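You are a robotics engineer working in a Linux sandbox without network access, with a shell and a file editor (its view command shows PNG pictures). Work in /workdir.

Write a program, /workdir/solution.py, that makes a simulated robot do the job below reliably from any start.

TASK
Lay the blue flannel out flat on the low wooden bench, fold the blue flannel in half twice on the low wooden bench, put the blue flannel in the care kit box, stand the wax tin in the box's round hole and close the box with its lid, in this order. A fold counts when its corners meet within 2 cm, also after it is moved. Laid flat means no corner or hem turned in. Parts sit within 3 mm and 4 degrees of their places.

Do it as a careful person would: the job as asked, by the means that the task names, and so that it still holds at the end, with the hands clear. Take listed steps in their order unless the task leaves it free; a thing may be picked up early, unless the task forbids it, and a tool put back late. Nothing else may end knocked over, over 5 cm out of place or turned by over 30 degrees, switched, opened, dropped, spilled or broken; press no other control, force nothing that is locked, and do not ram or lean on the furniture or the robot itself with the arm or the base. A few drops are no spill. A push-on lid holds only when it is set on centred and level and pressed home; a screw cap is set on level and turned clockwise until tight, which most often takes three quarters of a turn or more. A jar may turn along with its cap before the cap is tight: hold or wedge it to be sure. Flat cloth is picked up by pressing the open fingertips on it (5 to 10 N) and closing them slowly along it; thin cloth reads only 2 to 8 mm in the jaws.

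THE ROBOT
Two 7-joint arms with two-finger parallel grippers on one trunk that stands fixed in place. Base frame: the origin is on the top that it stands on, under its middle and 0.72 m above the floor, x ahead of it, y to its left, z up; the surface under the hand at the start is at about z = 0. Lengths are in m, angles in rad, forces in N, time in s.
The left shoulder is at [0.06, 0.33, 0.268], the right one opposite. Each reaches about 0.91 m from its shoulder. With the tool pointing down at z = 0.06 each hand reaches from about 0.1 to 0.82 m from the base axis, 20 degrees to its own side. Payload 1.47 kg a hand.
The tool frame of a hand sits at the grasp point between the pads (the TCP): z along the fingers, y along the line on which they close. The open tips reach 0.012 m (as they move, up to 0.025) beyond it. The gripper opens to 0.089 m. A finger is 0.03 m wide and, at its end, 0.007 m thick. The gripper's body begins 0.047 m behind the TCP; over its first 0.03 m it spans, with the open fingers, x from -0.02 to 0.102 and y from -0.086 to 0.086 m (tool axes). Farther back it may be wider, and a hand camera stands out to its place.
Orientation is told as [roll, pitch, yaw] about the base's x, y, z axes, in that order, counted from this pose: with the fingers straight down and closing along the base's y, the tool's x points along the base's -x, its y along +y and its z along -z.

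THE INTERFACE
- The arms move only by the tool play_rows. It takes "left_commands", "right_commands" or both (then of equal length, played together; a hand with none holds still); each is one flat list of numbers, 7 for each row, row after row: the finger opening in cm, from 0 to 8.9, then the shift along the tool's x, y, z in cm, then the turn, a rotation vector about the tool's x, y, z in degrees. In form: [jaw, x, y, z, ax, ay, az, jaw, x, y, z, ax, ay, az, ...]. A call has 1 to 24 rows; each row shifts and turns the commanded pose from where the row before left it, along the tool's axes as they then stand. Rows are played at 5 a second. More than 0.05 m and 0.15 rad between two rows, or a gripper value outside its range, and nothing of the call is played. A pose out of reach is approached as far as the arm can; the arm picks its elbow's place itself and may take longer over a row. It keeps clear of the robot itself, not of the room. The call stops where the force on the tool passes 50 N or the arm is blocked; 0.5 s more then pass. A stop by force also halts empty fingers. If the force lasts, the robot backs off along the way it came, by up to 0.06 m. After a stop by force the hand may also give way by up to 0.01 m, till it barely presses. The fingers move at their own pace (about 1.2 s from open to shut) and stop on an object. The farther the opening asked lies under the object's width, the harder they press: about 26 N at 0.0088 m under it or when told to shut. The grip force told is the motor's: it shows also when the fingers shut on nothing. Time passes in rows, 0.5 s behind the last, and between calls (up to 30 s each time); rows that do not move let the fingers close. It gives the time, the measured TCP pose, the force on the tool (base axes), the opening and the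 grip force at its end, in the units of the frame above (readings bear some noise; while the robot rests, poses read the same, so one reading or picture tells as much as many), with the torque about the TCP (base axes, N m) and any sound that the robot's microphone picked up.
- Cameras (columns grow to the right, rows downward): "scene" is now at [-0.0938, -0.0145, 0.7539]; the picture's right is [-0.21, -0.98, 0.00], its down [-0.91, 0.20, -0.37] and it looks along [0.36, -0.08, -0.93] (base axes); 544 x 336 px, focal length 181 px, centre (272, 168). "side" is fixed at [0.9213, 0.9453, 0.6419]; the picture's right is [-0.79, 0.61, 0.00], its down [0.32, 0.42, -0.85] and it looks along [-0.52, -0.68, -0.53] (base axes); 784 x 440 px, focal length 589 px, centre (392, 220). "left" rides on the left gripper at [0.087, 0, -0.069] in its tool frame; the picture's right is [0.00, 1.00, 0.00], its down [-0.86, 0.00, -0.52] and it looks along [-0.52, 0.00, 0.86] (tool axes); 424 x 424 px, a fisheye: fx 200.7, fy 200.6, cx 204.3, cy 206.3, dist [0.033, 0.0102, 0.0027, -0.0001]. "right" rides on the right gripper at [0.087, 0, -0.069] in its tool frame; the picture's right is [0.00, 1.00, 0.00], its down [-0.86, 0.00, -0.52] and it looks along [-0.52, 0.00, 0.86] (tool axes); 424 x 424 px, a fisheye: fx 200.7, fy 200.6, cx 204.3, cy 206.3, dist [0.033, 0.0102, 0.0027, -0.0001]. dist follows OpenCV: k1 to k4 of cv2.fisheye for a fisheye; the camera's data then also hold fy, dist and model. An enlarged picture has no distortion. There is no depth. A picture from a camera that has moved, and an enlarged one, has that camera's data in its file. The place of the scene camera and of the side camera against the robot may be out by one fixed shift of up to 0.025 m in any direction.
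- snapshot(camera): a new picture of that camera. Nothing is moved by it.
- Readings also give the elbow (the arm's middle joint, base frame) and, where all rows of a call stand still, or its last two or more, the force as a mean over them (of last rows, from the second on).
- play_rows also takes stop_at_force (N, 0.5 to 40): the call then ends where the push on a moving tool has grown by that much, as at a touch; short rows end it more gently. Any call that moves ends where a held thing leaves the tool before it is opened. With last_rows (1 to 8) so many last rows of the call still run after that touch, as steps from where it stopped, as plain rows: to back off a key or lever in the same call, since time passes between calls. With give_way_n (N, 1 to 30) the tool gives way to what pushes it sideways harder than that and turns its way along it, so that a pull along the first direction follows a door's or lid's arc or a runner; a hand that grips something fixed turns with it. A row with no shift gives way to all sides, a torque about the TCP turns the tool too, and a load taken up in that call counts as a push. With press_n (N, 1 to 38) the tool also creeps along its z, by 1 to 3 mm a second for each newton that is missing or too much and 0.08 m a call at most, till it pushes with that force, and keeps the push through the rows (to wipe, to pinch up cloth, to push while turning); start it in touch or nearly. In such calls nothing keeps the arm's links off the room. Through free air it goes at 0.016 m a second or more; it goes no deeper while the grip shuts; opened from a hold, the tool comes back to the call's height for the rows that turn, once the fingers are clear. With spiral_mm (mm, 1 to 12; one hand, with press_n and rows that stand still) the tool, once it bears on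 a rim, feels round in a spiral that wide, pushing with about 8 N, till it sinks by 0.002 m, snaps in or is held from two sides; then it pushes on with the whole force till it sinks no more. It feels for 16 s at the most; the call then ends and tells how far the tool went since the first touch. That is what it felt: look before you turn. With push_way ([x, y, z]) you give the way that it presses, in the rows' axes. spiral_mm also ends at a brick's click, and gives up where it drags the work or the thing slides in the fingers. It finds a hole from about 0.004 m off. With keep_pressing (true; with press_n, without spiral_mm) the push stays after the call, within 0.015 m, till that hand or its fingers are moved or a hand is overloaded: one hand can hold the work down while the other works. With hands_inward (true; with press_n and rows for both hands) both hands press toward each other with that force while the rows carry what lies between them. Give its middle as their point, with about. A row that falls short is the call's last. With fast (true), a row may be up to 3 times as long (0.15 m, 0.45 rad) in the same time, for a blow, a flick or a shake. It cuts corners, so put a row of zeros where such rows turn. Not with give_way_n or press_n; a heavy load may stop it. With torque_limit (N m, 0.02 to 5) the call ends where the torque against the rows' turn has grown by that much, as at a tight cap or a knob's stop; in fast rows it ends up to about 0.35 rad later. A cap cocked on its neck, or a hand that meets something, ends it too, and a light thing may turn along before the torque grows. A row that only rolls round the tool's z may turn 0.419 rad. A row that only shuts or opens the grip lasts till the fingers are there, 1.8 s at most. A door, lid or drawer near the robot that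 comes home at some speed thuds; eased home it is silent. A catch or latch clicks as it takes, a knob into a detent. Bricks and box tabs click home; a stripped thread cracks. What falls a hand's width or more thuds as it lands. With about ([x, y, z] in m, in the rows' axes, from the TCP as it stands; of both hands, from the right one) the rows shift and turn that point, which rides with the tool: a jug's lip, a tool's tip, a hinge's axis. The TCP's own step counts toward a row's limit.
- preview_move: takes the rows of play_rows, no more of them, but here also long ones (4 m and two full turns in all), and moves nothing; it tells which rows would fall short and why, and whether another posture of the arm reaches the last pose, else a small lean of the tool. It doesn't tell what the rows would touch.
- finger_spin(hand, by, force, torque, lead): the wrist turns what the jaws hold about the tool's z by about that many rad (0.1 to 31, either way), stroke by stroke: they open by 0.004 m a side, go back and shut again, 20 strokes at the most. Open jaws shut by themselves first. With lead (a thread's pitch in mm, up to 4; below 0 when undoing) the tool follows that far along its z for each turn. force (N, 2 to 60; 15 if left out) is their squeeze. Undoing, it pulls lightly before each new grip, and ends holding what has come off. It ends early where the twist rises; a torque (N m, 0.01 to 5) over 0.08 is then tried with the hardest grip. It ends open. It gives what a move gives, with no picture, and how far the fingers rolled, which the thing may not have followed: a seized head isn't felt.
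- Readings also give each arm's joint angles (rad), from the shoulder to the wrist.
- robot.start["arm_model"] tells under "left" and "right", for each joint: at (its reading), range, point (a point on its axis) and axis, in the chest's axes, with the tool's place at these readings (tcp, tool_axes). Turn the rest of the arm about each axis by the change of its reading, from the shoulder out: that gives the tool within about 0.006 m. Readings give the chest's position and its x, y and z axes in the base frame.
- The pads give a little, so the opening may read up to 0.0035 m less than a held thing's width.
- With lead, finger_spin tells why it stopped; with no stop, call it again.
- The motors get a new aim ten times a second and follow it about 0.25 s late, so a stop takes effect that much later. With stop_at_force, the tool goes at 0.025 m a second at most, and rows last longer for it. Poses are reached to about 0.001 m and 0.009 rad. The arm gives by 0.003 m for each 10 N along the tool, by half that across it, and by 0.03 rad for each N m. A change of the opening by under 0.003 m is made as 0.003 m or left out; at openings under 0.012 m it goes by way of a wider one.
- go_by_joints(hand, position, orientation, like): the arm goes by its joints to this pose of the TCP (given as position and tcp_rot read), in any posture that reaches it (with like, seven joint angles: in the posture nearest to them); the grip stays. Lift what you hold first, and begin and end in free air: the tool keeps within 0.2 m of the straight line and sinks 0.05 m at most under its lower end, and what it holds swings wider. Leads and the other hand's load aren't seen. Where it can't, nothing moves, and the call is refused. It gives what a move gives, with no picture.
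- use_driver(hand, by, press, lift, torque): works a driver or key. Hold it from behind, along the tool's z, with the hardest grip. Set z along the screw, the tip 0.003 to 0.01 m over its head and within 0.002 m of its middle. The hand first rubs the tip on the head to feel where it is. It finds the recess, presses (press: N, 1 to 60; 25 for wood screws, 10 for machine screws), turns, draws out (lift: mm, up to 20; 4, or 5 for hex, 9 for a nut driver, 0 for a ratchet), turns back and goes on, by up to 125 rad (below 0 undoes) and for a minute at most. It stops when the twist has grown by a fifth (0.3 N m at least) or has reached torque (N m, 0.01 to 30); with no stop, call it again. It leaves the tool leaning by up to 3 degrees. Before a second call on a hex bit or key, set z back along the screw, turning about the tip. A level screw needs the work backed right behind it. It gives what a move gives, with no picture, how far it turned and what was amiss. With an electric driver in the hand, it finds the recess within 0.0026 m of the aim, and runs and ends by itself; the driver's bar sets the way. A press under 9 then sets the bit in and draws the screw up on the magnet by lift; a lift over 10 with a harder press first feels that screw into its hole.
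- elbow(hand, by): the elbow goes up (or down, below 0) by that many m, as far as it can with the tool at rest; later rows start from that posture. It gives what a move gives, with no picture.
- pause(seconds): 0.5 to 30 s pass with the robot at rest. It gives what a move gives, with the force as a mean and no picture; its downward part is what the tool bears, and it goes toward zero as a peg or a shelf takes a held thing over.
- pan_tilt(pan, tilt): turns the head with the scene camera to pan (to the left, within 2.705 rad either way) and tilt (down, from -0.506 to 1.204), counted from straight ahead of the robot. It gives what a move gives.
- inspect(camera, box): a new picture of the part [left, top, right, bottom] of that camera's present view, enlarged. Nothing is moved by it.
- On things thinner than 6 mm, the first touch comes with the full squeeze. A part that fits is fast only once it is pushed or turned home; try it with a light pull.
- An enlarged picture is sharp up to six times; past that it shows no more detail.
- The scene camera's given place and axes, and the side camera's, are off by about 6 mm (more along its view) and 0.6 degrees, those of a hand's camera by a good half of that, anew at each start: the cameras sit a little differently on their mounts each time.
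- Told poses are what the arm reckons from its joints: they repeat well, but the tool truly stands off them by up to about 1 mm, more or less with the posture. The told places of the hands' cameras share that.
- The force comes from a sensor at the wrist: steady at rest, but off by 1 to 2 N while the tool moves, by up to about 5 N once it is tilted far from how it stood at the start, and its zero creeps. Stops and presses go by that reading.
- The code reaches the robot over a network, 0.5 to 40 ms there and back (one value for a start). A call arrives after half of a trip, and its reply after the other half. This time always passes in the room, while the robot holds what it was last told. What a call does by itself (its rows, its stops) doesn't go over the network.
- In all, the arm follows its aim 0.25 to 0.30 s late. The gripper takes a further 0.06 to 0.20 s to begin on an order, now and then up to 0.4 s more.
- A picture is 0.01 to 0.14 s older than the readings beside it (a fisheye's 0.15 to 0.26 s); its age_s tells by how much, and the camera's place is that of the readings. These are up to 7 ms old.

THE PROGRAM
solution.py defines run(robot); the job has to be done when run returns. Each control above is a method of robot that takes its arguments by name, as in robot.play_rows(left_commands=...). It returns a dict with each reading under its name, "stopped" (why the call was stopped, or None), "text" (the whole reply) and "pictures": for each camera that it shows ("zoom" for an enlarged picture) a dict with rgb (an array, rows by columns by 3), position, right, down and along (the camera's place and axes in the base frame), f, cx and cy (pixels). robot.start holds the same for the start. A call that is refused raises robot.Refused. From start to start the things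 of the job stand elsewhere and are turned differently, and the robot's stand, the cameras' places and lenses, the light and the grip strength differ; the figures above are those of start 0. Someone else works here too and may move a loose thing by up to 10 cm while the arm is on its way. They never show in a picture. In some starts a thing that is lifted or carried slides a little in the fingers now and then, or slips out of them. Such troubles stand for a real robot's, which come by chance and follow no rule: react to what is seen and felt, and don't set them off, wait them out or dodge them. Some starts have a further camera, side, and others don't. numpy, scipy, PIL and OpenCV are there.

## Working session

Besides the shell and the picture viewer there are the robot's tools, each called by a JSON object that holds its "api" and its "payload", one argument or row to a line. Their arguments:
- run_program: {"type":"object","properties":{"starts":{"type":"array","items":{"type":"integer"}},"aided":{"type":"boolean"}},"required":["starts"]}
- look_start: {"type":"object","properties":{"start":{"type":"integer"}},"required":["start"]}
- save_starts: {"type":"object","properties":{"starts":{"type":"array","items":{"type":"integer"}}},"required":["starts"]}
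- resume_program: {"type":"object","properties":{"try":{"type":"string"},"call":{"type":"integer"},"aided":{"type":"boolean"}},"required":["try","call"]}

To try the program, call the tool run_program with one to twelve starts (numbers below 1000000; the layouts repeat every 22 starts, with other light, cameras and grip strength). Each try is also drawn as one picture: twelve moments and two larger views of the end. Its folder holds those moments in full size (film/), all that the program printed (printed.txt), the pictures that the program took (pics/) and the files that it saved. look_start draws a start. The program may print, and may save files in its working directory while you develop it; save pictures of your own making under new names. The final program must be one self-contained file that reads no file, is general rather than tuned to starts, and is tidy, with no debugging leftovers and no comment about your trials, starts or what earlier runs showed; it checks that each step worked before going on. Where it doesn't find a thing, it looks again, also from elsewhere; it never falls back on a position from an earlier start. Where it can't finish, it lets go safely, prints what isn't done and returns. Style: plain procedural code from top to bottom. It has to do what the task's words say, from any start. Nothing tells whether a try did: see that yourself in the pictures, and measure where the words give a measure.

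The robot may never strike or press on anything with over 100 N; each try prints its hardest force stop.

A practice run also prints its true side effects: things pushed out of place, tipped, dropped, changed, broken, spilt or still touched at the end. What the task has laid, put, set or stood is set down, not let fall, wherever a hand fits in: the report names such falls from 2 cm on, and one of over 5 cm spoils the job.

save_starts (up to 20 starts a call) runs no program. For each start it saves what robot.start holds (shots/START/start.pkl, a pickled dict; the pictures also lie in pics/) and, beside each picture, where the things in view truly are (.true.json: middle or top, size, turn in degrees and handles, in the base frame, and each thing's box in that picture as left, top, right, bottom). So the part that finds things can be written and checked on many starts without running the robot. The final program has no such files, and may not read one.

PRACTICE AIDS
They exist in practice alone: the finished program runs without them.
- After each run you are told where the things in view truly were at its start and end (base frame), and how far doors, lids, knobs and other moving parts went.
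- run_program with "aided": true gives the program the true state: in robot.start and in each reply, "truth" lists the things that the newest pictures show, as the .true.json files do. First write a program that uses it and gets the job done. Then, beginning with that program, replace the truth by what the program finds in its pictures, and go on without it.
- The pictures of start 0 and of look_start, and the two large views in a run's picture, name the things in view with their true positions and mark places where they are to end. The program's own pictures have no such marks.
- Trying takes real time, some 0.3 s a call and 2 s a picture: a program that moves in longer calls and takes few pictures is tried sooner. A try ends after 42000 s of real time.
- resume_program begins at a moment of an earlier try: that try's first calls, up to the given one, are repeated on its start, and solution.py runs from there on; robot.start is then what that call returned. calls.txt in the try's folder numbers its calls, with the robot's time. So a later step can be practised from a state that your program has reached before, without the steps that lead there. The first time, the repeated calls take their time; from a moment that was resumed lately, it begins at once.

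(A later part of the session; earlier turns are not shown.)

```bash
cd /workdir && sed -n 248,345p src/clothact.py
```

```text
def lay_out(plan):
    """Lifts the flannel by the two corners held and lays it down, its lower hem grazing the bench so that it trails."""
    paths, along, back = plan["paths"], plan["along"], plan["back"]
    must(move({hand: path[3] for hand, path in paths.items()}, step=0.025))
    if not all(map(holds, HANDS)):
        raise Trouble("a corner slipped out of the fingers")
    half = pull_taut(plan)
    spy("taut", np.r_[plan["line"] + 0.3 * back, 0.15], 0.32)
    must(move({hand: [leaned(hand, changed(paths[hand][5], xy=plan["line"] + back * behind + sign * along * half, z=z))
                      for behind, z in ((0.22, 0.237), (0.03, 0.022), (0, 0.007))] for hand, sign in zip(HANDS, (1, -1))}, step=0.03))
    let_go(HANDS)
    AT["flannel"], AT["hem"], AT["creases"] = plan["centre"], -back, []


def spread(view, misses, teased):
    """Takes the flannel by two neighbouring corners and lays it out; tells what came of it. Where one slips, the other is kept."""
    first, corners, plan, look_again = first_corner(view, misses)
    pleated = {hand: corner for hand, corner in corners.items() if "doubt" in corner and min(corner["runs"]) < (52, 32, 0)[min(teased, 2)]}
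    if pleated and view["area"] < 0.9 * SIDE**2:
        tease(pleated)
        return "teased"
    path = plan["paths"][first]
    corner, near = dict(corners[first], grip=path[0]), corners[other(first)]["point"]
    if not take_corner(first, corner, misses):
        return "missed"
    misses = 0
    must(move({first: [changed(p, z=0.012 + 0.018 * look_again, jaw=0) for p in path[:2]] + [path[1]]}, step=0.025))
    for _ in range(4):
        if look_again:
            corners, plan = second_corner(first, carried_corner(corner, measured(first)), near, misses)
        hand, look_again, corner = other(first), True, dict(corner, side=corners[first]["side"])
        corners = {first: corner, hand: dict(corners[hand], grip=plan["paths"][hand][2])}
        near = corners[hand]["point"]
        if not take_corner(hand, corners[hand], misses):
            misses += 1
            continue
        try:
            lay_out(plan)
            return "spread"
        except Trouble:
            STAT.append("slip")
            if holds("left") == holds("right"):
                raise
        first = "left" if holds("left") else "right"
        corner = corners[first]
        move({other(first): leaned(other(first), changed(measured(other(first)), z=max(measured(other(first))[2], 0.12), jaw=0.04))})
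        travel({})
        end = dragged(first, carried_corner(corner, measured(first)), hanging_anchor(first))
        end[3] = within_turn(first, end[:2], end[3])
        trail(first, end)
        near = end[:2] + 0.26 * unit(hanging_anchor(first) - end[:2])
    raise Trouble("the flannel would not spread")


def shake_out(view):
    """Lifts the flannel by its top layer, so that its folds fall open, and lays it down in a line. It is taken near its
    outline, or in the middle if it is drawn out already."""
    depth = cv2.distanceTransform(view["mask"], cv2.DIST_L2, 3)
    spots = view["points"][depth > min(28, 0.7 * depth.max())][::7, :2]
    gaps = np.array([point_gaps(spots, thing) for thing in things()])
    gaps[0] = np.abs(gaps[0] + WALL / 2)
    room = np.minimum(gaps.min(0) - 0.035, 0.75 - np.linalg.norm(spots - SHOULDER["left"], axis=1))
    outward = np.sign(0.18 - cv2.minEnclosingCircle(view["outline"].astype(np.float32))[1])
    free_corner = view["centre"] - 0.04 * sum(AT.pop("creases", []))
    spot = spots[(outward * np.linalg.norm(spots - view["centre"], axis=1) + 5 * (spots - view["centre"]) @ (free_corner - view["centre"]) + 10 * np.minimum(room, 0)).argmax()]
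    grip = best_turn("left", leaned("left", pose(spot, 0.016, angle_of(np.subtract(*frame_of(view)[:2])), 0.04)))
    travel({"left": changed(grip, z=0.1)})
    press = 2.0
    for _ in range(4):
        if skim(grip, press):
            break
        thick = holds("left")
        let_go(["left"], 0.04, press)
        press = max(1, press + (-0.6 if thick else 1))
    else:
        if not skim(grip, 5) and not holds("left"):
            raise Trouble("the fingers caught nothing")
    must(move({"left": leaned("left", changed(grip, z=0.2, jaw=0))}, step=0.03))
    anchor = hanging_anchor("left")
    end = drag_end("left", anchor, anchor)
    yaw = within_turn("left", end, grip[3])
    must(move({"left": leaned("left", pose((anchor + end) / 2, 0.41, yaw, 0))}, rest=4))
    spy("hang", np.r_[(anchor + end) / 2, 0.22], 0.42)
    note_bite(["left"])
    trail("left", pose(end, 0.008, yaw, 0))
    let_go(["left"])


def stroke(paths, press):
    """Glides shut fingertips over the flannel, which lays over what stands up, then presses and draws them on. Tells
    whether they had room to."""
    paths = all(paths.values()) and (best_turns(paths) if len(paths) > 1 else {hand: best_turn(hand, path) for hand, path in paths.items()})
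    if not paths:
        return False
    travel({hand: leaned(hand, changed(path[0], z=0.08)) for hand, path in paths.items()})
    come_down({hand: path[0] for hand, path in paths.items()})
    must(move({hand: path[1] for hand, path in paths.items()}, step=0.008))
```

```bash
cd /workdir && cat src/head.py src/devlog.py src/e7.py src/e8.py src/clothvis.py
```

```text
from itertools import combinations, permutations, product

import cv2
import numpy as np
from scipy.ndimage import gaussian_filter1d, map_coordinates, maximum_filter1d
from scipy.optimize import least_squares
from scipy.spatial.transform import Rotation as Rot

HALF_PX = 0.5
HANDS = ("left", "right")
SHOULDER = {"left": np.array([0.06, 0.33]), "right": np.array([0.06, -0.33])}
FINGERS_DOWN = np.diag([-1.0, 1.0, -1.0])
TIP = 0.025                      # the shut fingertips lie this far beyond the TCP
OPEN = 0.089
SIDE = 0.295                     # of the square flannel
ABSENT = 9.0                     # the height, in a plan, of a hand that is not there yet

ROBOT = {}                       # the robot and its newest readings
JAW = {"left": OPEN, "right": OPEN}
AT = {}                          # where the things were last seen


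class Trouble(Exception):
    """A step that could not be finished."""

import pickle, time, traceback
np.set_printoptions(precision=4, suppress=True, linewidth=200)
EVENTS = []
TAG = [""]
SIDECAM = {}
T0 = time.time()

def log(*a):
    with open("log.txt", "a") as f:
        print(f"[{ROBOT.get('clock', 0):6.1f} {time.time() - T0:5.0f}]", *a, file=f)

def note_picture(pic):
    EVENTS.append({"tag": TAG[0], "camera": pic["camera"], "position": pic["position"], "cx": pic["cx"], "clock": ROBOT["clock"], "truth": ROBOT.get("truth"),
                   "mount": {k: v.copy() for k, v in MOUNT.items()}, "pose": {h: measured(h) for h in HANDS}})
    pickle.dump(EVENTS, open("events.pkl", "wb"))

def truth(name):
    for e in [ROBOT] + EVENTS[::-1] + [ROBOT["robot"].start]:
        for t in e.get("truth") or []:
            if t["name"] == name:
                return t

def show(tag, *hands):
    for h in hands or HANDS:
        log(tag, h, measured(h), "F", ROBOT[h + "_wrist_force"], "w", ROBOT[h + "_grip_width"], ROBOT[h + "_grasp_force"], "q", ROBOT[h + "_joint angles"])

def spy(tag, point, size=0.2):
    start = SIDECAM or ROBOT["robot"].start["pictures"]
    if "side" not in start:
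        return
    TAG[0] = tag
    pic = start["side"]
    u, v = project(pic, point)
    r = size * pic["f"] / np.linalg.norm(point - pic["position"])
    box = np.clip([u - r, v - r * 0.56, u + r, v + r * 0.56], 0, [784, 440, 784, 440])
    if box[2] - box[0] > 20 and box[3] - box[1] > 10:
        picture("side", box)
    t = truth("blue flannel")
    log(tag, "true", t["own_corners"], t["top_z"], t["lies_open"])

STAT = []
V = {}

def check(name, place, share):
    t = truth({"box": "care kit box", "lid": "maple box lid", "tin": "red wax tin"}[name])
    if t:
        log("check", name, TAG[0], "share %.2f" % share, "err mm", ((place[:2] - t["centre"][:2]) * 1000).round(1), "deg", np.degrees(wrap(place[2] - np.radians(t["yaw"]), np.pi)).round(1) * (name != "tin"),
            "z", place[3].round(4), place[4:], "true", t["centre"], t["tilt"])

def cloth_stat(shown, view):
    t = truth("blue flannel")
    text = "\n %.0fs s%s a%.2f" % (ROBOT["clock"], shown, view["area"] / SIDE**2)
    if t:
        oc = np.array(t["own_corners"])
        d = np.sort(np.linalg.norm(oc[:, None] - oc[None], axis=-1)[np.triu_indices(4, 1)])
        log("seen", shown, "true", t["own_corners"], t["lies_open"], t["top_z"])
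        d = (d * 1000).round().astype(int)
        if d[0] > 240: text += " D%.0f/%.0f" % (1000 * (np.linalg.norm(oc[0] - oc[2]) - np.linalg.norm(oc[1] - oc[3])), 1000 * skew(view) * (1 if corner_name(corners_of(view)[0]) in "02" else -1))
        text += " %s o%.2f z%.0f" % (d[-1:] if d[-1] < 120 else d[:2] if d[1] < 120 else d[:4], t["lies_open"], t["top_z"] * 1000)
    STAT.append(text + ":")

def note_bite(hands):
    for hand in hands:
        show("bite", hand)
    STAT.append("/".join("%s%.1f" % (hand[0], width(hand) * 1000) for hand in hands))

def corner_name(point):
    t = truth("blue flannel")
    if not t:
        return "?"
    d = np.linalg.norm(np.array(t["own_corners"])[:, :2] - point, axis=1)
    return str(d.argmin()) if d.min() < 0.012 else "x"

def note_corners(corners):
    log("corners", [(corner_name(c["point"]), c["point"], round(c["doubt"], 1)) for c in corners])

def note_pair(corners, first, held):
    STAT.append("pair(%s)" % " ".join(h[0] + corner_name(corners[h]["point"]) + "*" * (h == first) for h in HANDS) + "drag%.0f" % (1000 * np.linalg.norm(held[:2] - corners[first]["grip"][:2])))

def note_trouble(trouble):
    log(traceback.format_exc())
    STAT.append("!! " + str(trouble).replace("the commanded pose", "|").split("|")[0][:90])

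def note_call(name):
    if name not in ("snapshot", "inspect"):
        with open("moves.txt", "a") as f:
            print("%.1f" % ROBOT["clock"], name, *[x for h in HANDS for x in (h[0], measured(h)[:4].round(3), np.round(ROBOT[h + "_joint angles"], 2), ROBOT[h + "_grip_width"], ROBOT[h + "_grasp_force"])], file=f)

def note_gather(grips, hem_hand=None):
    TAG[0] = "gathered"
    for hand in HANDS:
        show("gathered", hand); log("torque", ROBOT[hand + "_torque"])
    picture(hem_hand or "left", (130, 200, 290, 360))
    t = truth("blue flannel")
    if t:
        a, b = grips["left"][:2], grips["right"][:2]
        oc = np.array(t["own_corners"])
        STAT.append("sym" + ",".join("%.0f" % (1000 * v) for v in cross(unit(a - b), oc[:, :2] - a)))

def note_stack(view, expected):
    if expected < 1 or not squarely(view) or view["area"] > 0.6 * SIDE**2 or "creases" not in AT:
        return
    corners = corners_of(view)
    order = np.argsort(corners @ np.sum(AT["creases"], 0))[:1 if len(AT["creases"]) == 2 else 2]
    boxed = point_gaps(AT["flannel"], footprint("box")) < 0
    for k in order:
        out = unit(unit(corners[k] - corners[k - 1]) + unit(corners[k] - corners[k - 3]))
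        at = corners[k] - 0.012 * out
        yaw = best_turn("left", pose(at, 0.1, angle_of(-out), 0), 2 * np.pi)[3]
        for tag, height, ahead in (("stack above", 0.19, 0.0), ("stack aslant", 0.155, 0.11))[len(AT["creases"]) == 1:2 - boxed]:
            TAG[0] = "stack plain"
            try:
                pic = look_down(at, height, yaw, ahead=ahead)
            except Trouble:
                continue
            TAG[0] = tag
            enlarged(pic, np.c_[rectangle(at, 0, (0.06, 0.06)), np.full(4, 0.005)])

ORDER = XORDER

def run(robot):
    ROBOT.update(robot.start, robot=robot)
    k = int(np.argmin(np.linalg.norm(np.array(ORDER) - robot.start["left_position"], axis=1)))
    V.update({"limit": 440, "go on": 0, "tries": 6, "bias1": 0.0, "tip": 0.55, "bias2": 0.0, "thick": 0.0019, "tease": 0.07, "lead": 12, "strokes": 1,
              "draw": 0.007, "bite": (0.03, 0.021, 0.04)[k % 3]})
    V.update(XVAR)
    log(k, V); print("k", k)
    failed = False
    for part in (survey, pack_flannel, lambda: persist(place_tin, "tin"), lambda: failed or persist(place_lid, "lid")):
        try:
            part()
        except Trouble as e:
            note_trouble(e); free_hands(); failed = True; V["tries"] = 2
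            if part is pack_flannel and not V.get("go on"): break
        except Exception:
            log(traceback.format_exc()); STAT.append(traceback.format_exc()[-150:])
            free_hands(); break
        STAT.append("@%.0f\n" % ROBOT["clock"])
        if ROBOT["clock"] > V["limit"] + 20: break
    travel({})
    log("STAT", *STAT)
    print("real", round(time.time() - T0))

ORDER = XORDER

def true_corners():
    return np.array(truth("blue flannel")["own_corners"])


def probe(view, k0):
    rect = frame_of(view)
    variants = [("g", p, g) for g, p in ((0.045, 2), (0.03, 1), (0.045, 3.5), (0.03, 2), (0.045, 1), (0.03, 3.5))]
    variants = variants[k0 % 6:] + variants[:k0 % 6] + [("s", p, 0) for p in ((1, 2.5), (2.5, 1))[k0 % 2]]
    for n, (kind, press, opening) in enumerate(variants):
        try:
            oc = true_corners()
            groups = [np.flatnonzero(np.linalg.norm(oc - c, axis=1) < 0.08) for c in oc]
            tops = sorted({g[oc[g, 2].argmax()] for g in groups if len(g) > 1 and reach_room("left", oc[g[0], :2]) > -0.02})
            if not tops:
                return
            t = tops[n % len(tops)]
            g = groups[t][np.argsort(-oc[groups[t], 2])]
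            j = np.linalg.norm(rect - oc[t, :2], axis=1).argmin()
            h1, h2 = unit(rect[j - 1] - rect[j]), unit(rect[j - 3] - rect[j])
            if n // 2 % 2: h1, h2 = h2, h1
            STAT.append("\n  %s%s" % (kind, "".join(map(str, g))))
            def moved(tag):
                TAG[0] = tag
                picture("left")
                d = true_corners() - oc
                STAT.append(tag[6:] + "(" + " ".join("%.0f" % (1000 * np.linalg.norm(d[i])) for i in g) + ")")
            if kind == "g":
                grip = best_turn("left", leaned("left", pose(oc[t, :2] + 0.038 * h1 + 0.028 * h2, 0.016, angle_of(h2), opening)))
                travel({"left": changed(grip, z=0.08)})
                skim(grip, press)
                moved("probe gathered")
                p = measured("left")
                STAT.append("z%.1f" % (1000 * p[2]))
                must(move({"left": changed(p, z=0.035, jaw=0)}, step=0.015, rest=1))
                moved("probe lifted")
                STAT.append("w%.1f" % (1000 * width("left")))
                must(move({"left": changed(p, z=p[2] + 0.003, jaw=0)}, step=0.015))
                let_go(["left"], opening, max(press, 2))
                moved("probe after")
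            else:
                out = -unit(h1 + h2)
                path = best_turn("left", [leaned("left", pose(oc[t, :2] + a * out, 0.016, angle_of(out) + np.pi / 2, 0)) for a in (-0.03, -0.005)])
                travel({"left": changed(path[0], z=0.08)})
                come_down({"left": path[0]})
                play({"left": [path[0]] * 5}, press_n=press)
                z = measured("left")[2]
                STAT.append("slide p%.1f z%.1f" % (press, 1000 * z))
                play({"left": list(np.linspace(changed(path[0], z=z), changed(path[1], z=z), 8))}, press_n=press)
                STAT.append("z%.1f" % (1000 * measured("left")[2]))
                must(move({"left": changed(measured("left"), z=0.08, jaw=0.04)}))
                moved("probe slid")
        except Trouble as e:
            note_trouble(e); free_hands()


def run(robot):
    ROBOT.update(robot.start, robot=robot)
    k = int(np.argmin(np.linalg.norm(np.array(ORDER) - robot.start["left_position"], axis=1)))
    V.update({"limit": 400, "tries": 6, "bias1": 0.0, "tip": 0.55, "bias2": 0.0, "thick": 0.0015, "tease": 0.07, "lead": 12, "strokes": 1,
              "draw": 0.007, "along": (0.021, 0.032)[k % 2], "slack": 0.001, "stop": 1 if k >= 8 else 2})
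    V.update(XVAR)
    log(k, V); print("k", k)
    try:
        survey()
        view = pack_flannel()
        probe(view, k)
        view = see_flannel(0.35)
        cloth_stat(None, view)
        V["stop"], V["limit"] = 9, 560
        try:
            shake_out(view)
        except Trouble as e:
            note_trouble(e); free_hands()
        cloth_stat(None, see_flannel(0.39))
        pack_flannel()
    except Trouble as e:
        note_trouble(e); free_hands()
    except Exception:
        log(traceback.format_exc()); STAT.append(traceback.format_exc()[-150:])
        free_hands()
    log("STAT", *STAT)
    print("real", round(time.time() - T0))

# ---------------------------------------------------------------- seeing the flannel

def tints(image):
    """Logarithms of green to red and of blue to green: colour, whatever the brightness."""
    image = cv2.GaussianBlur(image, (0, 0), 0.8) + 3
    return np.log(image[..., 1] / image[..., 0]), np.log(image[..., 2] / image[..., 1])


def cloth_mask(image, valid, least_blue):
    """The flannel in a top view: the bluish patch that holds the most plain blue."""
    green, blue = tints(image)
    core = valid & (blue > 0.03) & (green + blue > 0.15) & (image[..., 2] > 25)
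    loose = (valid & (blue > least_blue) & (green + blue > -0.12)).astype(np.uint8)
    count, labels = cv2.connectedComponents(cv2.morphologyEx(loose, cv2.MORPH_OPEN, np.ones((2, 2))) & loose, connectivity=4)
    votes = np.bincount(labels[core], minlength=count)
    votes[0] = 0
    if votes.max() < 300:
        return np.zeros_like(loose)
    mask = cv2.dilate((labels == votes.argmax()).astype(np.uint8), np.ones((3, 3))) & loose
    outlines = cv2.findContours(mask, cv2.RETR_EXTERNAL, cv2.CHAIN_APPROX_NONE)[0]
    return cv2.drawContours(np.zeros_like(mask), [max(outlines, key=cv2.contourArea)], -1, 1, cv2.FILLED)


def outline_of(mask, points):
    """The outline of a mask in the base frame, counter-clockwise, a point every millimetre."""
    cells = max(cv2.findContours(mask, cv2.RETR_EXTERNAL, cv2.CHAIN_APPROX_NONE)[0], key=len)[:, 0]
    line = gaussian_filter1d(points[cells[:, 1], cells[:, 0], :2], 1.0, axis=0, mode="wrap")
    if cross(line, np.roll(line, -1, 0)).sum() < 0:
        line = line[::-1]
    line = np.vstack([line, line[:1]])
    run = np.r_[0, np.cumsum(np.linalg.norm(np.diff(line, axis=0), axis=1))]
    at = np.arange(0, run[-1], 0.001)
    return np.stack([np.interp(at, run, line[:, 0]), np.interp(at, run, line[:, 1])], 1)


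def cross(a, b):
    return a[..., 0] * b[..., 1] - a[..., 1] * b[..., 0]


def unit(v):
    return np.asarray(v, float) / (np.linalg.norm(v) + 1e-12)


def fit_line(points):
    """Middle, direction (from the first point to the last) and scatter of a run of points."""
    middle = points.mean(0)
    _, spread, axes = np.linalg.svd(points - middle, full_matrices=False)
    return middle, axes[0] * np.sign(axes[0] @ (points[-1] - points[0])), spread[1] / np.sqrt(len(points))


def meet(p, d, q, e):
    return p + d * cross(q - p, e) / (cross(d, e) + 1e-12)


def cloth_view(pic, centre, half=0.3, z=0.002):
    """What one picture shows of the flannel, or None."""
    image, valid, points = top_view(pic, centre, half, z)
    least_blue = -0.13
    if "box" in AT:
        least_blue = np.where(point_gaps(points[..., :2], footprint("box")) < 0.004, 0.06, least_blue)
    mask = cloth_mask(image, valid, least_blue)
    if mask.sum() < 3000:
        return None
    outline = outline_of(mask, points)
    cells = np.round((outline - points[0, 0, :2]) / 0.001).astype(int).clip(0, len(mask) - 1)
    rim = cv2.erode(valid.astype(np.uint8), np.ones((7, 7)), borderValue=0)[cells[:, 0], cells[:, 1]] == 0
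    return {"pic": pic, "eye": frame(pic)[0], "mask": mask, "points": points, "outline": outline, "rim": rim,
            "whole": not rim.any(), "area": mask.sum() * 1e-6, "centre": points[mask > 0][:, :2].mean(0)}


def straight_run(line, k, way):
    """The outline as it leaves its point k one way: a place on it, its direction, and for how many millimetres it is straight."""
    middle, direction, _ = fit_line(line[(k + way * np.arange(3, 17)) % len(line)])
    for length in range(20, 64, 4):
        longer = fit_line(line[(k + way * np.arange(3, length + 1)) % len(line)])
        if longer[2] > 0.0006 + 4e-6 * length:
            return middle, direction, length - 4
        if length <= 32:
            middle, direction, _ = longer
    return middle, direction, 60


def tips_of(view):
    """The pointed places of the outline, each with the two hems that leave it, counter-clockwise first."""
    line = view["outline"]
    back, ahead = line - np.roll(line, 9, 0), np.roll(line, -9, 0) - line
    turn = np.arctan2(cross(back, ahead), (back * ahead).sum(1))
    tips = []
    for k in np.flatnonzero((turn > 0.65) & (turn == maximum_filter1d(turn, 17, mode="wrap")) & ~view["rim"]):
        (p, d, run_d), (q, e, run_e) = straight_run(line, k, 1), straight_run(line, k, -1)
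        point, angle = meet(p, d, q, e), np.degrees(np.arccos(np.clip(d @ e, -1, 1)))
        blunt = np.linalg.norm(point - line[k])
        doubt = max(angle - 95, 0) / 25 + 600 * min(blunt, 0.01) - min(run_d, run_e) / 60
        tips.append({"point": point if blunt < 0.008 else line[k], "hems": np.array([d, e]), "runs": (run_d, run_e), "doubt": doubt, "eye": view["eye"]})
    return tips


def crossing(eyes, points):
    """Where the rays from these eyes through these points of the bench meet, and by how much they miss each other."""
    ways = np.c_[points, np.full(len(points), 0.002)] - eyes
    ways /= np.linalg.norm(ways, axis=1)[:, None]
    across = np.eye(3) - ways[:, :, None] * ways[:, None]
    point = np.linalg.solve(across.sum(0) + np.diag([0, 0, 1e-4]), np.einsum("kij,kj->i", across, eyes))
    return point, np.linalg.norm(np.einsum("kij,kj->ki", across, point - eyes), axis=1).max()


def likely_corners(views):
    """The tips that several views show, the least doubtful first: a true corner lies on the bench, square and with straight
    hems, and the end of a fold doesn't."""
    groups = []
    for tip in sorted((tip for view in views for tip in tips_of(view)), key=lambda tip: tip["doubt"]):
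        for group in groups:
            if (np.linalg.norm(group[0]["point"] - tip["point"]) < 0.014 and unit(group[0]["hems"].sum(0)) @ unit(tip["hems"].sum(0)) > 0.7
                    and not any(np.allclose(known["eye"], tip["eye"]) for known in group)):
                group.append(tip)
                break
        else:
            groups.append([tip])
    corners = []
    for group in (group for group in groups if len(group) > 1):
        every = {key: np.array([tip[key] for tip in group]) for key in group[0]}
        point, miss = crossing(every["eye"], every["point"])
        doubt = np.median(every["doubt"]) + 250 * np.clip(point[2], 0.002, 0.014) + 500 * miss + len(views) - len(group) - 1
        corners.append({"point": point[:2], "hems": np.array([unit(hem) for hem in np.median(every["hems"], 0)]),
                        "runs": np.median(every["runs"], 0), "doubt": doubt})
    return sorted(corners, key=lambda corner: corner["doubt"])


def neighbours(corners, outline):
    """Pairs of corners that one hem may join, the likeliest first; each corner's side tells which of its hems that is."""
    line = gaussian_filter1d(outline, 4.0, axis=0, mode="wrap")
    at = [np.linalg.norm(line - corner["point"], axis=1).argmin() for corner in corners]
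    pairs = []
    for (a, start), (b, end) in permutations(zip(corners, at), 2):
        count, chord = (end - start) % len(line), b["point"] - a["point"]
        path = np.vstack([a["point"], np.roll(line, -start, 0)[:count + 1], b["point"]])
        length, apart = np.linalg.norm(np.diff(path, axis=0), axis=1).sum(), np.linalg.norm(chord)
        straight = ramp(apart, 0.22, 0.27) * ramp(np.abs(cross(unit(chord), path - a["point"])).max(), 0.035, 0.015)
        passed = sum(max(3.5 - corner["doubt"], 0) for corner, k in zip(corners, at) if 15 < (k - start) % len(line) < count - 15)
        misfit = max(length - 0.305, 0) * 60 + max(0.22 - length, 0) * 30 + max(apart - 0.3, 0) * 200
        pairs.append((a["doubt"] + b["doubt"] + misfit + passed - 3 * straight, dict(a, side=0), dict(b, side=1)))
    return sorted(pairs, key=lambda pair: pair[0])


def frame_of(view):
    """The corners of the smallest rectangle round the outline, counter-clockwise."""
    rough = cv2.boxPoints(cv2.minAreaRect((view["outline"] * 1000).astype(np.float32))).astype(float) / 1000
    return rough if cross(rough[1] - rough[0], rough[2] - rough[1]) > 0 else rough[::-1]


def corners_of(view):
    """The four tips of a flannel that lies squarely, counter-clockwise."""
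    line, rough, corners = view["outline"], frame_of(view), []
    for k in range(4):
        way = unit(unit(rough[k] - rough[k - 1]) + unit(rough[k] - rough[k - 3]))
        far = line @ way
        tip = line[far > far.max() - 0.002].mean(0)
        corners.append(tip + way * (far.max() + 0.0013 - tip @ way))
    return np.array(corners)


def bluntness(view):
    """How far the outline stays, at its worst corner, from where the two edges next to that corner would meet."""
    line, rough, gaps = view["outline"], frame_of(view), []
    for k in range(4):
        ways = [unit(rough[k - 3] - rough[k]), unit(rough[k - 1] - rough[k])]
        edges = []
        for way, inward in (ways, ways[::-1]):
            along, inside = (line - rough[k]) @ way, (line - rough[k]) @ inward
            near = (along > 0.018) & (along < 0.07) & (inside < np.minimum(0.8 * along, 0.035))
            edges += fit_line(line[near])[:2] if near.sum() > 15 else (rough[k], way)
        gaps.append(np.linalg.norm(line - meet(*edges), axis=1).min())
    return max(gaps)


def side_lengths(corners):
    return np.linalg.norm(np.roll(corners, -1, 0) - corners, axis=1)


def squarely(view):
    """Whether the outline has four corners and not much besides."""
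    return bluntness(view) < 0.012 and inside(corners_of(view), view["outline"]) > -0.032


def folds_shown(view, lenient=False):
    """How many neat folds the outline tells of: 0 where the flannel lies flat, None where it is neither flat nor neatly folded."""
    sides, share, gap = np.sort(side_lengths(corners_of(view))), view["area"] / SIDE**2, bluntness(view)
    short, long = np.sort(side_lengths(frame_of(view))[:2])
    log("shape", "share %.3f" % share, sides, "rect %.3f %.3f gap %.4f" % (short, long, gap))
    if share > 0.965 and sides[0] > 0.286 - 0.004 * lenient and gap < 0.008:
        return 0
    if 0.47 < share and short < 0.157 and 0.29 < sides[2] and long < 0.31 and gap < 0.01:
        return 1
    if 0.235 < share and long < 0.161 and gap < 0.016:
        return 2
    return None
```

```bash
cd /workdir && cat src/motion.py src/plan.py
```

```text
# ---------------------------------------------------------------- moving
# A pose is [x, y, z, yaw, lean x, lean y, opening]: the place of the shut fingertips, the unwrapped turn about the
# vertical, a lean as a level rotation vector, and the finger opening.

STILL = np.array([0.003, 0.003, 0.003, 0.02, 0.02, 0.02])


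def call(name, **arguments):
    try:
        reply = getattr(ROBOT["robot"], name)(**arguments)
    except ROBOT["robot"].Refused as refusal:
        raise Trouble("refused: %s" % refusal)
    ROBOT.update(reply)
    note_call(name)
    return reply


def other(hand):
    return HANDS[hand == "left"]


def heading(angle):
    return np.stack([np.cos(angle), np.sin(angle)], -1)


def angle_of(v):
    return np.arctan2(v[..., 1], v[..., 0])


def wrap(angle, period=2 * np.pi):
    return (angle + period / 2) % period - period / 2


def left_of(v):
    return np.stack([-v[..., 1], v[..., 0]], -1)


def pose(xy, z, yaw, jaw, toward=(0.0, 0.0)):
    """toward: the level direction that the wrist leans to, as long as the lean in rad."""
    xy, toward = np.asarray(xy, float), np.asarray(toward)
    return np.stack(np.broadcast_arrays(xy[..., 0], xy[..., 1], z, yaw, -toward[..., 1], toward[..., 0], jaw), -1)


def toward_of(p):
    return -left_of(p[..., 4:6])


def tool_axes(p):
    return (Rot.from_rotvec([p[4], p[5], 0]) * Rot.from_euler("z", p[3])).as_matrix() @ FINGERS_DOWN


def pose_of(tip, axes, about, jaw):
    """The pose of fingertips with these tool axes, its yaw within half a turn of about."""
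    lean = np.cross([0, 0, 1.0], -axes[:, 2])
    lean = unit(lean) * np.arctan2(np.linalg.norm(lean), -axes[2, 2])
    upright = Rot.from_rotvec(-lean).as_matrix() @ axes @ FINGERS_DOWN
    return np.r_[tip, about + wrap(angle_of(upright[:2, 0]) - about), lean[:2], jaw]


def measured(hand):
    axes = Rot.from_euler("xyz", ROBOT[hand + "_tcp_rot"]).as_matrix() @ FINGERS_DOWN
    tip = np.array(ROBOT[hand + "_position"]) + TIP * axes[:, 2]
    wrist = ROBOT[hand + "_joint angles"][6] * (1 if hand == "left" else -1)
    return pose_of(tip, axes, angle_of(tip[:2] - SHOULDER[hand]) - np.pi + wrist, JAW[hand])


def width(hand):
    return ROBOT[hand + "_grip_width"]


def holds(hand):
    return JAW[hand] == 0 and width(hand) > 0.0008


def must(stopped):
    if stopped:
        raise Trouble(stopped)


def changed(p, xy=None, z=None, yaw=None, jaw=None, toward=None):
    return pose(p[:2] if xy is None else xy, p[2] if z is None else z, p[3] if yaw is None else yaw,
                p[6] if jaw is None else jaw, toward_of(p) if toward is None else toward)


def play(tracks, **options):
    """Plays rows of poses, one list for each hand that moves."""
    rows = {}
    for hand, track in tracks.items():
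        track = [measured(hand)] + list(track)
        axes = [tool_axes(p) for p in track]
        tcp = [p[:3] - TIP * a[:, 2] for p, a in zip(track, axes)]
        rows[hand] = [[np.clip(track[k + 1][6], 0, OPEN) * 100, *(axes[k].T @ (tcp[k + 1] - tcp[k]) * 100),
                       *Rot.from_matrix(axes[k].T @ axes[k + 1]).as_rotvec(degrees=True)] for k in range(len(track) - 1)]
    for first in range(0, len(rows[hand]), 24):
        part = {hand: np.round(r[first:first + 24], 4) for hand, r in rows.items()}
        reply = call("play_rows", **{hand + "_commands": r.ravel().tolist() for hand, r in part.items()}, **options)
        JAW.update({hand: r[-1, 0] / 100 for hand, r in part.items()})
        if reply["stopped"]:
            log("stopped", reply["stopped"])
            return reply["stopped"]
    for hand, track in tracks.items():
        if np.linalg.norm((measured(hand) - track[-1])[:3]) > 0.012 and "press_n" not in options:
            log("fell short", hand, track[-1], reply["text"])
            return "the %s hand fell short" % hand
    return None


def move(paths, step=0.04, turn=0.13, jaw_step=1.0, rest=0, **options):
    """Moves one hand or both through the given poses in straight lines; tells why it was stopped, if it was."""
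    paths = {hand: np.vstack([measured(hand), path]) for hand, path in paths.items()}
    tracks = {hand: [] for hand in paths}
    steps = np.broadcast_to(step, len(next(iter(paths.values()))) - 1)
    for k, length in enumerate(steps):
        count = 1
        for path in paths.values():
            d = path[k + 1] - path[k]
            count = max(count, np.linalg.norm(d[:3]) / length, np.linalg.norm(d[3:6]) / turn, abs(d[6]) / jaw_step)
        count = int(np.ceil(count - 1e-6))
        for hand, path in paths.items():
            tracks[hand] += list(np.linspace(path[k], path[k + 1], count + 1)[1:])
    return play({hand: track + track[-1:] * rest for hand, track in tracks.items()}, **options)


def segment_gap(a, b, c, d):
    """Distance between the segments ab and cd; below zero where they cross."""
    def to_segment(p, s, t):
        along = np.clip(((p - s) * (t - s)).sum(-1) / (((t - s) ** 2).sum(-1) + 1e-12), 0, 1)
        return np.linalg.norm(p - s - along[..., None] * (t - s), axis=-1)
    gap = np.minimum(np.minimum(to_segment(a, c, d), to_segment(b, c, d)), np.minimum(to_segment(c, a, b), to_segment(d, a, b)))
    crossing = (cross(b - a, c - a) * cross(b - a, d - a) < 0) & (cross(d - c, a - c) * cross(d - c, b - c) < 0)
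    return np.where(crossing, -gap, gap)


def reach_room(hand, xy, leaning=0.0):
    """How far inside its working range a hand is at this place: upright, or reaching that much farther by leaning."""
    out = np.linalg.norm(xy - SHOULDER[hand], axis=-1)
    return np.min([0.71 + leaning - out, out - 0.25, np.linalg.norm(xy - SHOULDER[other(hand)], axis=-1) - 0.19, np.linalg.norm(xy, axis=-1) - 0.16], 0)


def pair_room(left, right):
    apart = segment_gap(SHOULDER["left"], left, SHOULDER["right"], right) - 0.10
    return np.minimum(np.minimum(reach_room("left", left), reach_room("right", right)), apart)


def hand_balls(hand, p):
    """Balls that enclose a hand and its forearm: centres and radii."""
    linkage = 0.025 + p[6] / 2
    local = np.array([[0, 0, -0.015, 0.02], [0, linkage, -0.06, 0.02], [0, -linkage, -0.06, 0.02], [0, 0.02, -0.1, 0.04],
                      [0, -0.02, -0.1, 0.04], [0, 0.02, -0.14, 0.04], [0, -0.02, -0.14, 0.04], [0, 0, -0.2, 0.047], [0, 0, -0.26, 0.05],
                      [0.094, 0, -0.11, 0.025], [0.06, 0, -0.135, 0.015], [-0.036, 0, -0.125, 0.023]])
    centres = p[:3] + local[:, :3] @ tool_axes(p).T
    back = np.r_[SHOULDER[hand], 0.55] - centres[8]
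    forearm = centres[8] + np.outer([0.076, 0.15, 0.22, 0.29], unit(back))
    return np.vstack([centres, forearm]), np.r_[local[:, 3], [0.058] * 4]


def hands_gap(left, right):
    (a, ra), (b, rb) = hand_balls("left", left), hand_balls("right", right)
    return (np.linalg.norm(a[:, None] - b[None], axis=-1) - ra[:, None] - rb[None]).min()


def way_gap(left, right):
    """The least gap between the hands along two paths that are followed together."""
    return min(hands_gap(a, b) for k in range(len(left) - 1)
               for a, b in zip(np.linspace(left[k], left[k + 1], 9), np.linspace(right[k], right[k + 1], 9)))


def wrist_turn(hand, p):
    """About how far the last joint is turned from its middle in a pose."""
    out = p[..., :2] - SHOULDER[hand]
    return p[..., 3] - angle_of(out) + np.pi - 1.6 * cross(out, toward_of(p)) / np.linalg.norm(out, axis=-1)


def wrist_room(hand, path):
    """How far the wrist stays from the ends of its turn along a path."""
    return 3.05 - np.abs(wrist_turn(hand, np.asarray(path))).max()


def leaned(hand, p):
    """The pose with the wrist leaned toward the shoulder as far as the reach asks."""
    out = p[:2] - SHOULDER[hand]
    short = np.linalg.norm(out) - (0.056 + np.sqrt(0.649**2 - (p[2] + 0.004) ** 2))
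    return p if short <= 0 else changed(p, toward=-unit(out) * min(short / 0.24, 0.6))


def within_reach(hand, p):
    wrist = p[:3] - 0.325 * tool_axes(p)[:, 2]
    return np.hypot(np.linalg.norm(wrist[:2] - SHOULDER[hand]) - 0.076, wrist[2] - 0.321) < 0.645


def turned(path, by):
    return np.asarray(path) + [0, 0, 0, by, 0, 0, 0]


def best_turn(hand, path, period=np.pi):
    """The path with the hand turned by whole periods so that the wrist has room and least to turn."""
    now = measured(hand)[3]
    choices = [turned(path, k * period) for k in range(-8, 9)]
    return min(choices, key=lambda c: abs(np.atleast_2d(c)[0, 3] - now) - 30 * min(wrist_room(hand, c) - 0.4, 0))


def best_turns(paths):
    """As best_turn for two hands, which also have to keep clear of each other; None where they can't. A hand that holds
    something stays turned as it is."""
    choices = {hand: [c for c in (turned(paths[hand], k * np.pi) for k in ([0] if holds(hand) else range(-5, 6))) if wrist_room(hand, c) > 0.1]
               for hand in HANDS}
    best, least = None, np.inf
    for left, right in product(choices["left"], choices["right"]):
        gap = way_gap(left, right)
        cost = -300 * min(gap - 0.025, 0) + sum(abs(c[0, 3] - measured(hand)[3]) - 20 * min(wrist_room(hand, c) - 0.4, 0)
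                                                for hand, c in zip(HANDS, (left, right)))
        if gap > 0.004 and cost < least:
            best, least = {"left": left, "right": right}, cost
    return best


def within_turn(hand, xy, yaw):
    toward = angle_of(xy - SHOULDER[hand])
    return np.clip(yaw, toward - 5.6, toward - 0.65)


def parked(hand):
    xy, now = SHOULDER[hand] + 0.33 * heading(-0.6 if hand == "right" else 0.45), measured(hand)
    return pose(xy, 0.2, within_turn(hand, xy, now[3]), now[6])


def arc(hand, start, end):
    """About the poses that a hand passes when its joints turn evenly from one pose to the other."""
    path, out = np.linspace(start, end, 12), np.array([start[:2], end[:2]]) - SHOULDER[hand]
    path[:, :2] = SHOULDER[hand] + np.linspace(*np.linalg.norm(out, axis=1), 12)[:, None] * heading(np.linspace(*angle_of(out), 12))
    return path


def go(hand, p):
    """Brings a hand to a pose by its joints, with the elbow above the line from the shoulder to the hand."""
    if (np.abs(p - measured(hand))[:6] < STILL).all() and abs(ROBOT[hand + "_joint angles"][2]) < 0.2:
        return
    axes, out, sign = tool_axes(p), angle_of(p[:2] - SHOULDER[hand]), -1 if hand == "left" else 1
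    try:
        stopped = call("go_by_joints", hand=hand, position=(p[:3] - TIP * axes[:, 2]).tolist(),
                       orientation=Rot.from_matrix(axes @ FINGERS_DOWN).as_euler("xyz").tolist(),
                       like=[sign * out, 0.1, 0, 2.1, 0, 0.9, sign * (out - p[3] - np.pi)])["stopped"]
    except Trouble as refusal:
        log("refused", hand, p, refusal)
        STAT.append("refused")
        stopped = move({hand: arc(hand, measured(hand), changed(p, jaw=JAW[hand]))[1:]})
    if stopped:
        raise Trouble("the %s hand was stopped on its way: %s" % (hand, stopped))


def route_gap(route):
    """The least gap between the hands when they go to these poses one after the other."""
    at, least = {hand: measured(hand) for hand in HANDS}, np.inf
    for hand, goal in route:
        for at[hand] in arc(hand, at[hand], goal)[1:]:
            least = min(least, hands_gap(at["left"], at["right"]))
    return least


def travel(goals):
    """Brings hands to new poses, well above the bench and clear of each other. An empty hand that has no goal steps aside."""
    goals = {**{hand: parked(hand) for hand in HANDS if not holds(hand)}, **goals}
    legs, aside = list(goals.items()), [(hand, parked(hand)) for hand in goals]
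    routes = [before + after for before in ([], aside[:1], aside[1:], aside, aside[::-1]) for after in (legs, legs[::-1])]
    now = {hand: measured(hand) for hand in HANDS}
    last = hands_gap(*({**now, **goals}[hand] for hand in HANDS))
    route = max(routes, key=lambda route: min(route_gap(route), 0.03, last - 0.002))
    if route_gap(route) < min(0.0, hands_gap(now["left"], now["right"]) - 0.002):
        raise Trouble("the hands would meet")
    for hand, goal in route:
        go(hand, goal)


def picture(camera, box=None):
    reply = call("snapshot", camera=camera) if box is None else call("inspect", camera=camera, box=[int(v) for v in box])
    pic = dict(reply["pictures"][camera if box is None else "zoom"], camera=camera)
    note_picture(pic)
    return pic


def enlarged(pic, points):
    """A new, enlarged picture of the part of a camera's present view that holds these points."""
    uv = project(pic, points)
    size = np.clip(np.ptp(uv, axis=0).max(), 72, 420)
    corner = np.clip((uv.min(0) + uv.max(0) - size) / 2, 0, 423 - size)
    return picture(pic["camera"], [*corner, *(corner.astype(int) + int(size))])


def look_pose(hand, xy, height, yaw, ahead=None, aside=0.0):
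    """The pose that holds the hand's camera at this height with the place that far ahead of it and to its left, or as near
    to that as the robot's own body allows."""
    ahead = 0.13 * height if ahead is None else ahead
    xy = xy + (0.087 - ahead) * heading(yaw) - aside * left_of(heading(yaw))
    for post, least in ((np.zeros(2), 0.17), (SHOULDER[other(hand)], 0.23), (SHOULDER[hand], 0.25)):
        xy = post + unit(xy - post) * max(np.linalg.norm(xy - post), least)
    return leaned(hand, pose(xy, height - 0.094, within_turn(hand, xy, yaw), OPEN))


def look_from(hand, p):
    travel({hand: p})
    play({hand: [changed(measured(hand), jaw=OPEN)]})
    return picture(hand)


def look_down(xy, height, yaw=None, **offsets):
    """A picture from the left hand above a place."""
    xy = np.asarray(xy, float)[:2]
    yaw = within_turn("left", xy, measured("left")[3] if yaw is None else yaw)
    return look_from("left", look_pose("left", xy, height, yaw, **offsets))

# ---------------------------------------------------------------- where to work

def rectangle(centre, yaw, size):
    """Corners, counter-clockwise."""
    a, b = heading(yaw) * size[0] / 2, left_of(heading(yaw)) * size[1] / 2
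    return np.asarray(centre)[..., None, :2] + np.stack([a + b, b - a, -a - b, a - b], -2)


def outside(shape, other):
    """How far the points of other lie beyond the best-parting edge of a convex, counter-clockwise shape."""
    edges = np.roll(shape, -1, -2) - shape
    edges = edges / np.linalg.norm(edges, axis=-1, keepdims=True)
    return cross(other[..., None, :, :] - shape[..., :, None, :], edges[..., :, None, :]).min(-1).max(-1)


def inside(shape, other):
    """How far all points of other lie within a convex, counter-clockwise shape."""
    edges = np.roll(shape, -1, 0) - shape
    return (cross(edges[:, None], other[..., None, :, :] - shape[:, None]) / np.linalg.norm(edges, axis=1)[:, None]).min((-2, -1))


def shapes_gap(a, b):
    return np.maximum(outside(a, b), outside(b, a))


def footprint(name):
    return rectangle(AT[name], AT[name][2], BOX)


def things():
    """The outlines of all that stands on the bench but the flannel."""
    return [footprint("box"), footprint("lid"), rectangle(AT["tin"], 0, (2 * TIN_RADIUS,) * 2), rectangle((0, 0), 0, (0.18, 0.12)),
            *(rectangle(SHOULDER[hand], 0, (0.13, 0.13)) for hand in HANDS)]


def clearance(shapes):
    """How far convex shapes stay from the things on the bench, and inside the part of it that those things mark out."""
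    bench = cv2.convexHull(np.vstack(things()).astype(np.float32))[:, 0].astype(float)
    return np.min([0.02 + inside(bench, shapes)] + [shapes_gap(shapes, thing) for thing in things()], 0)


def finger_room(p):
    """The gap between the fingers of a hand that stands on the bench and the things on it."""
    return min(shapes_gap(rectangle(p, p[3], (0.03, p[6] + 0.02)), thing) for thing in things())


def point_gaps(points, shape):
    """How far each point lies outside a convex, counter-clockwise shape."""
    return outside(shape, points[..., None, :])


def places(yaws):
    """A grid of places in front of the robot, each with all these directions."""
    x, y, yaw = (g.ravel() for g in np.meshgrid(np.arange(0.24, 0.56, 0.01), np.arange(-0.3, 0.31, 0.01), yaws))
    return np.stack([x, y], 1), heading(yaw)


def work_place(trailing):
    """Where to lay the flannel: its middle and the direction from the right hand to the left. trailing is +1 where the
    flannel is to lie to the left of that direction, else -1."""
    centre, along = places(np.radians(np.arange(0, 181, 7.5)))
    across = along * SIDE / 2
    ahead = left_of(across)
    front, rear = (1.3, 1.0) if trailing > 0 else (1.0, 1.3)
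    room = clearance(centre[:, None] + np.stack([across + front * ahead, front * ahead - across, -across - rear * ahead, across - rear * ahead], 1))
    back = trailing * ahead
    arms = np.min([pair_room(centre + 0.9 * across + k * back, centre - 0.9 * across + k * back) for k in (1.5, -0.9)], 0)
    for hand, sign in zip(HANDS, (1, -1)):
        arms = np.minimum(arms, 0.665 - np.linalg.norm(centre + 0.9 * sign * across + 1.5 * back - SHOULDER[hand], axis=1))
    best = (np.minimum(room, arms + 0.015) + 0.1 * np.minimum(arms, 0.05) + 0.1 * np.minimum(room, 0.05)).argmax()
    log("work place", centre[best], along[best], "room", room[best], "arms", arms[best])
    return centre[best], along[best]


def drag_end(hand, anchor, start):
    """Where a hand can drag the flannel to, away from the anchor, so that it trails over free bench within the other hand's reach."""
    way = heading(np.radians(np.arange(0, 360, 5)))
    end, tail, side = anchor + 0.37 * way, anchor + 0.1 * way, 0.07 * left_of(way)
    room = clearance(np.stack([end + side, tail + side, tail - side, end - side], 1))
    arms = pair_room(end, tail) if hand == "left" else pair_room(tail, end)
    best = (np.minimum(np.minimum(room, arms), 0.03) - 0.05 * np.linalg.norm(end - start, axis=1)).argmax()
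    log("drag end", hand, anchor, end[best], room[best], arms[best])
    return end[best]


def spun(vectors, turn):
    vectors = np.asarray(vectors)
    return vectors[..., :1] * heading(turn) + vectors[..., 1:] * left_of(heading(turn))


def arm_room(paths, period):
    """The room for both arms and wrists along paths, given by stop and by choice. The hands may be turned by whole periods."""
    rooms = [pair_room(*(paths[hand][..., :2] + 0.3 * toward_of(paths[hand]) for hand in HANDS)).min(0)]
    for hand, path in paths.items():
        turns = wrist_turn(hand, path)
        rooms.append(0.12 * (2.85 - np.ptp(turns, axis=0) / 2 - np.abs(wrap((turns.max(0) + turns.min(0)) / 2, period))))
    return np.min(rooms, 0)


def side_by_side(ends, across):
    """The grips for the second fold, at the two long edges of the doubled flannel. The hands turn their cameras away from
    each other and lean outward, so that the pads' outer corners bear on the edges."""
    return {hand: pose(ends[hand] - 0.017 * sign * across, 0.012, angle_of(-sign * across), 0.045, 0.25 * sign * across) for hand, sign in zip(HANDS, (1, -1))}


def second_room(middle, across):
    """The room for the grips of the second fold; across leads from the right hand to the left."""
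    grips = side_by_side({"left": middle + SIDE / 4 * across, "right": middle - SIDE / 4 * across}, across)
    return arm_room({hand: grip[None] for hand, grip in grips.items()}, 2 * np.pi)


def before_second(middle, way):
    """How well a first fold that lies here suits the second."""
    return np.minimum(np.maximum(second_room(middle, way), second_room(middle, -way)), 0.025)


def way_into_box():
    """The middle of the felt, and the way to it over the box's near wall."""
    forward = heading(AT["box"][2])
    return AT["box"][:2] - 0.035 * left_of(forward), forward * np.sign(forward @ AT["box"][:2])


def before_box(middle, way):
    """How well a second fold that lies here suits being drawn into the box by its crease."""
    felt, forward = way_into_box()
    return 0.15 * np.minimum(((felt - 0.17 * forward - middle) * way).sum(-1), 0.08) + 0.015 * way @ forward


def crease_ahead(grips):
    """How far ahead of the middle of a fold the fingertips lay it down: the gathered ridge lies down beyond them."""
    return SIDE / 4 + 0.0145 - grips["left"][6] / 2


def landing_place(grips, landing, outlook):
    """Where to lay a fold down: its middle, the way from there to its crease, and how far the hands turn meanwhile."""
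    pivot, across = (grips["left"][:2] + grips["right"][:2]) / 2, grips["left"][:2] - grips["right"][:2]
    turns = angle_of(across) + np.radians(np.arange(-67.5, 68, 7.5))
    middle, way = places(np.r_[turns - np.pi / 2, turns + np.pi / 2])
    turn, length = wrap(angle_of(left_of(way)) - angle_of(across), np.pi), np.linalg.norm(across) + 0.03
    paths = {hand: np.array([np.broadcast_to(grip, (len(turn), 7))] + [
        pose(middle + (crease_ahead(grips) - behind) * way + spun(grip[:2] - pivot, turn), z, grip[3] + turn, 0, spun(toward_of(grip), turn) + tip * way)
        for behind, z, tip in (landing[0], (-0.03, 0.01, landing[-1][2]))]) for hand, grip in grips.items()}
    rooms = np.array([clearance(rectangle(middle - 0.01 * way, angle_of(way), (0.2, length))),
                      shapes_gap(rectangle(middle + 0.1 * way, angle_of(way), (0.14, length)), footprint("box")),
                      arm_room(paths, 2 * np.pi if length < 0.2 else np.pi)])
    best = (2 * np.minimum(rooms.min(0), 0.02) + 0.1 * np.minimum(rooms, 0.06).sum(0) + outlook(middle, way, turn) - 0.003 * np.abs(turn)).argmax()
    log("landing", middle[best], "way %.0f turn %.0f" % (np.degrees(angle_of(way[best])), np.degrees(turn[best])), rooms[:, best], outlook(middle[best], way[best], turn[best]).round(3))
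    return middle[best], way[best], turn[best]
```

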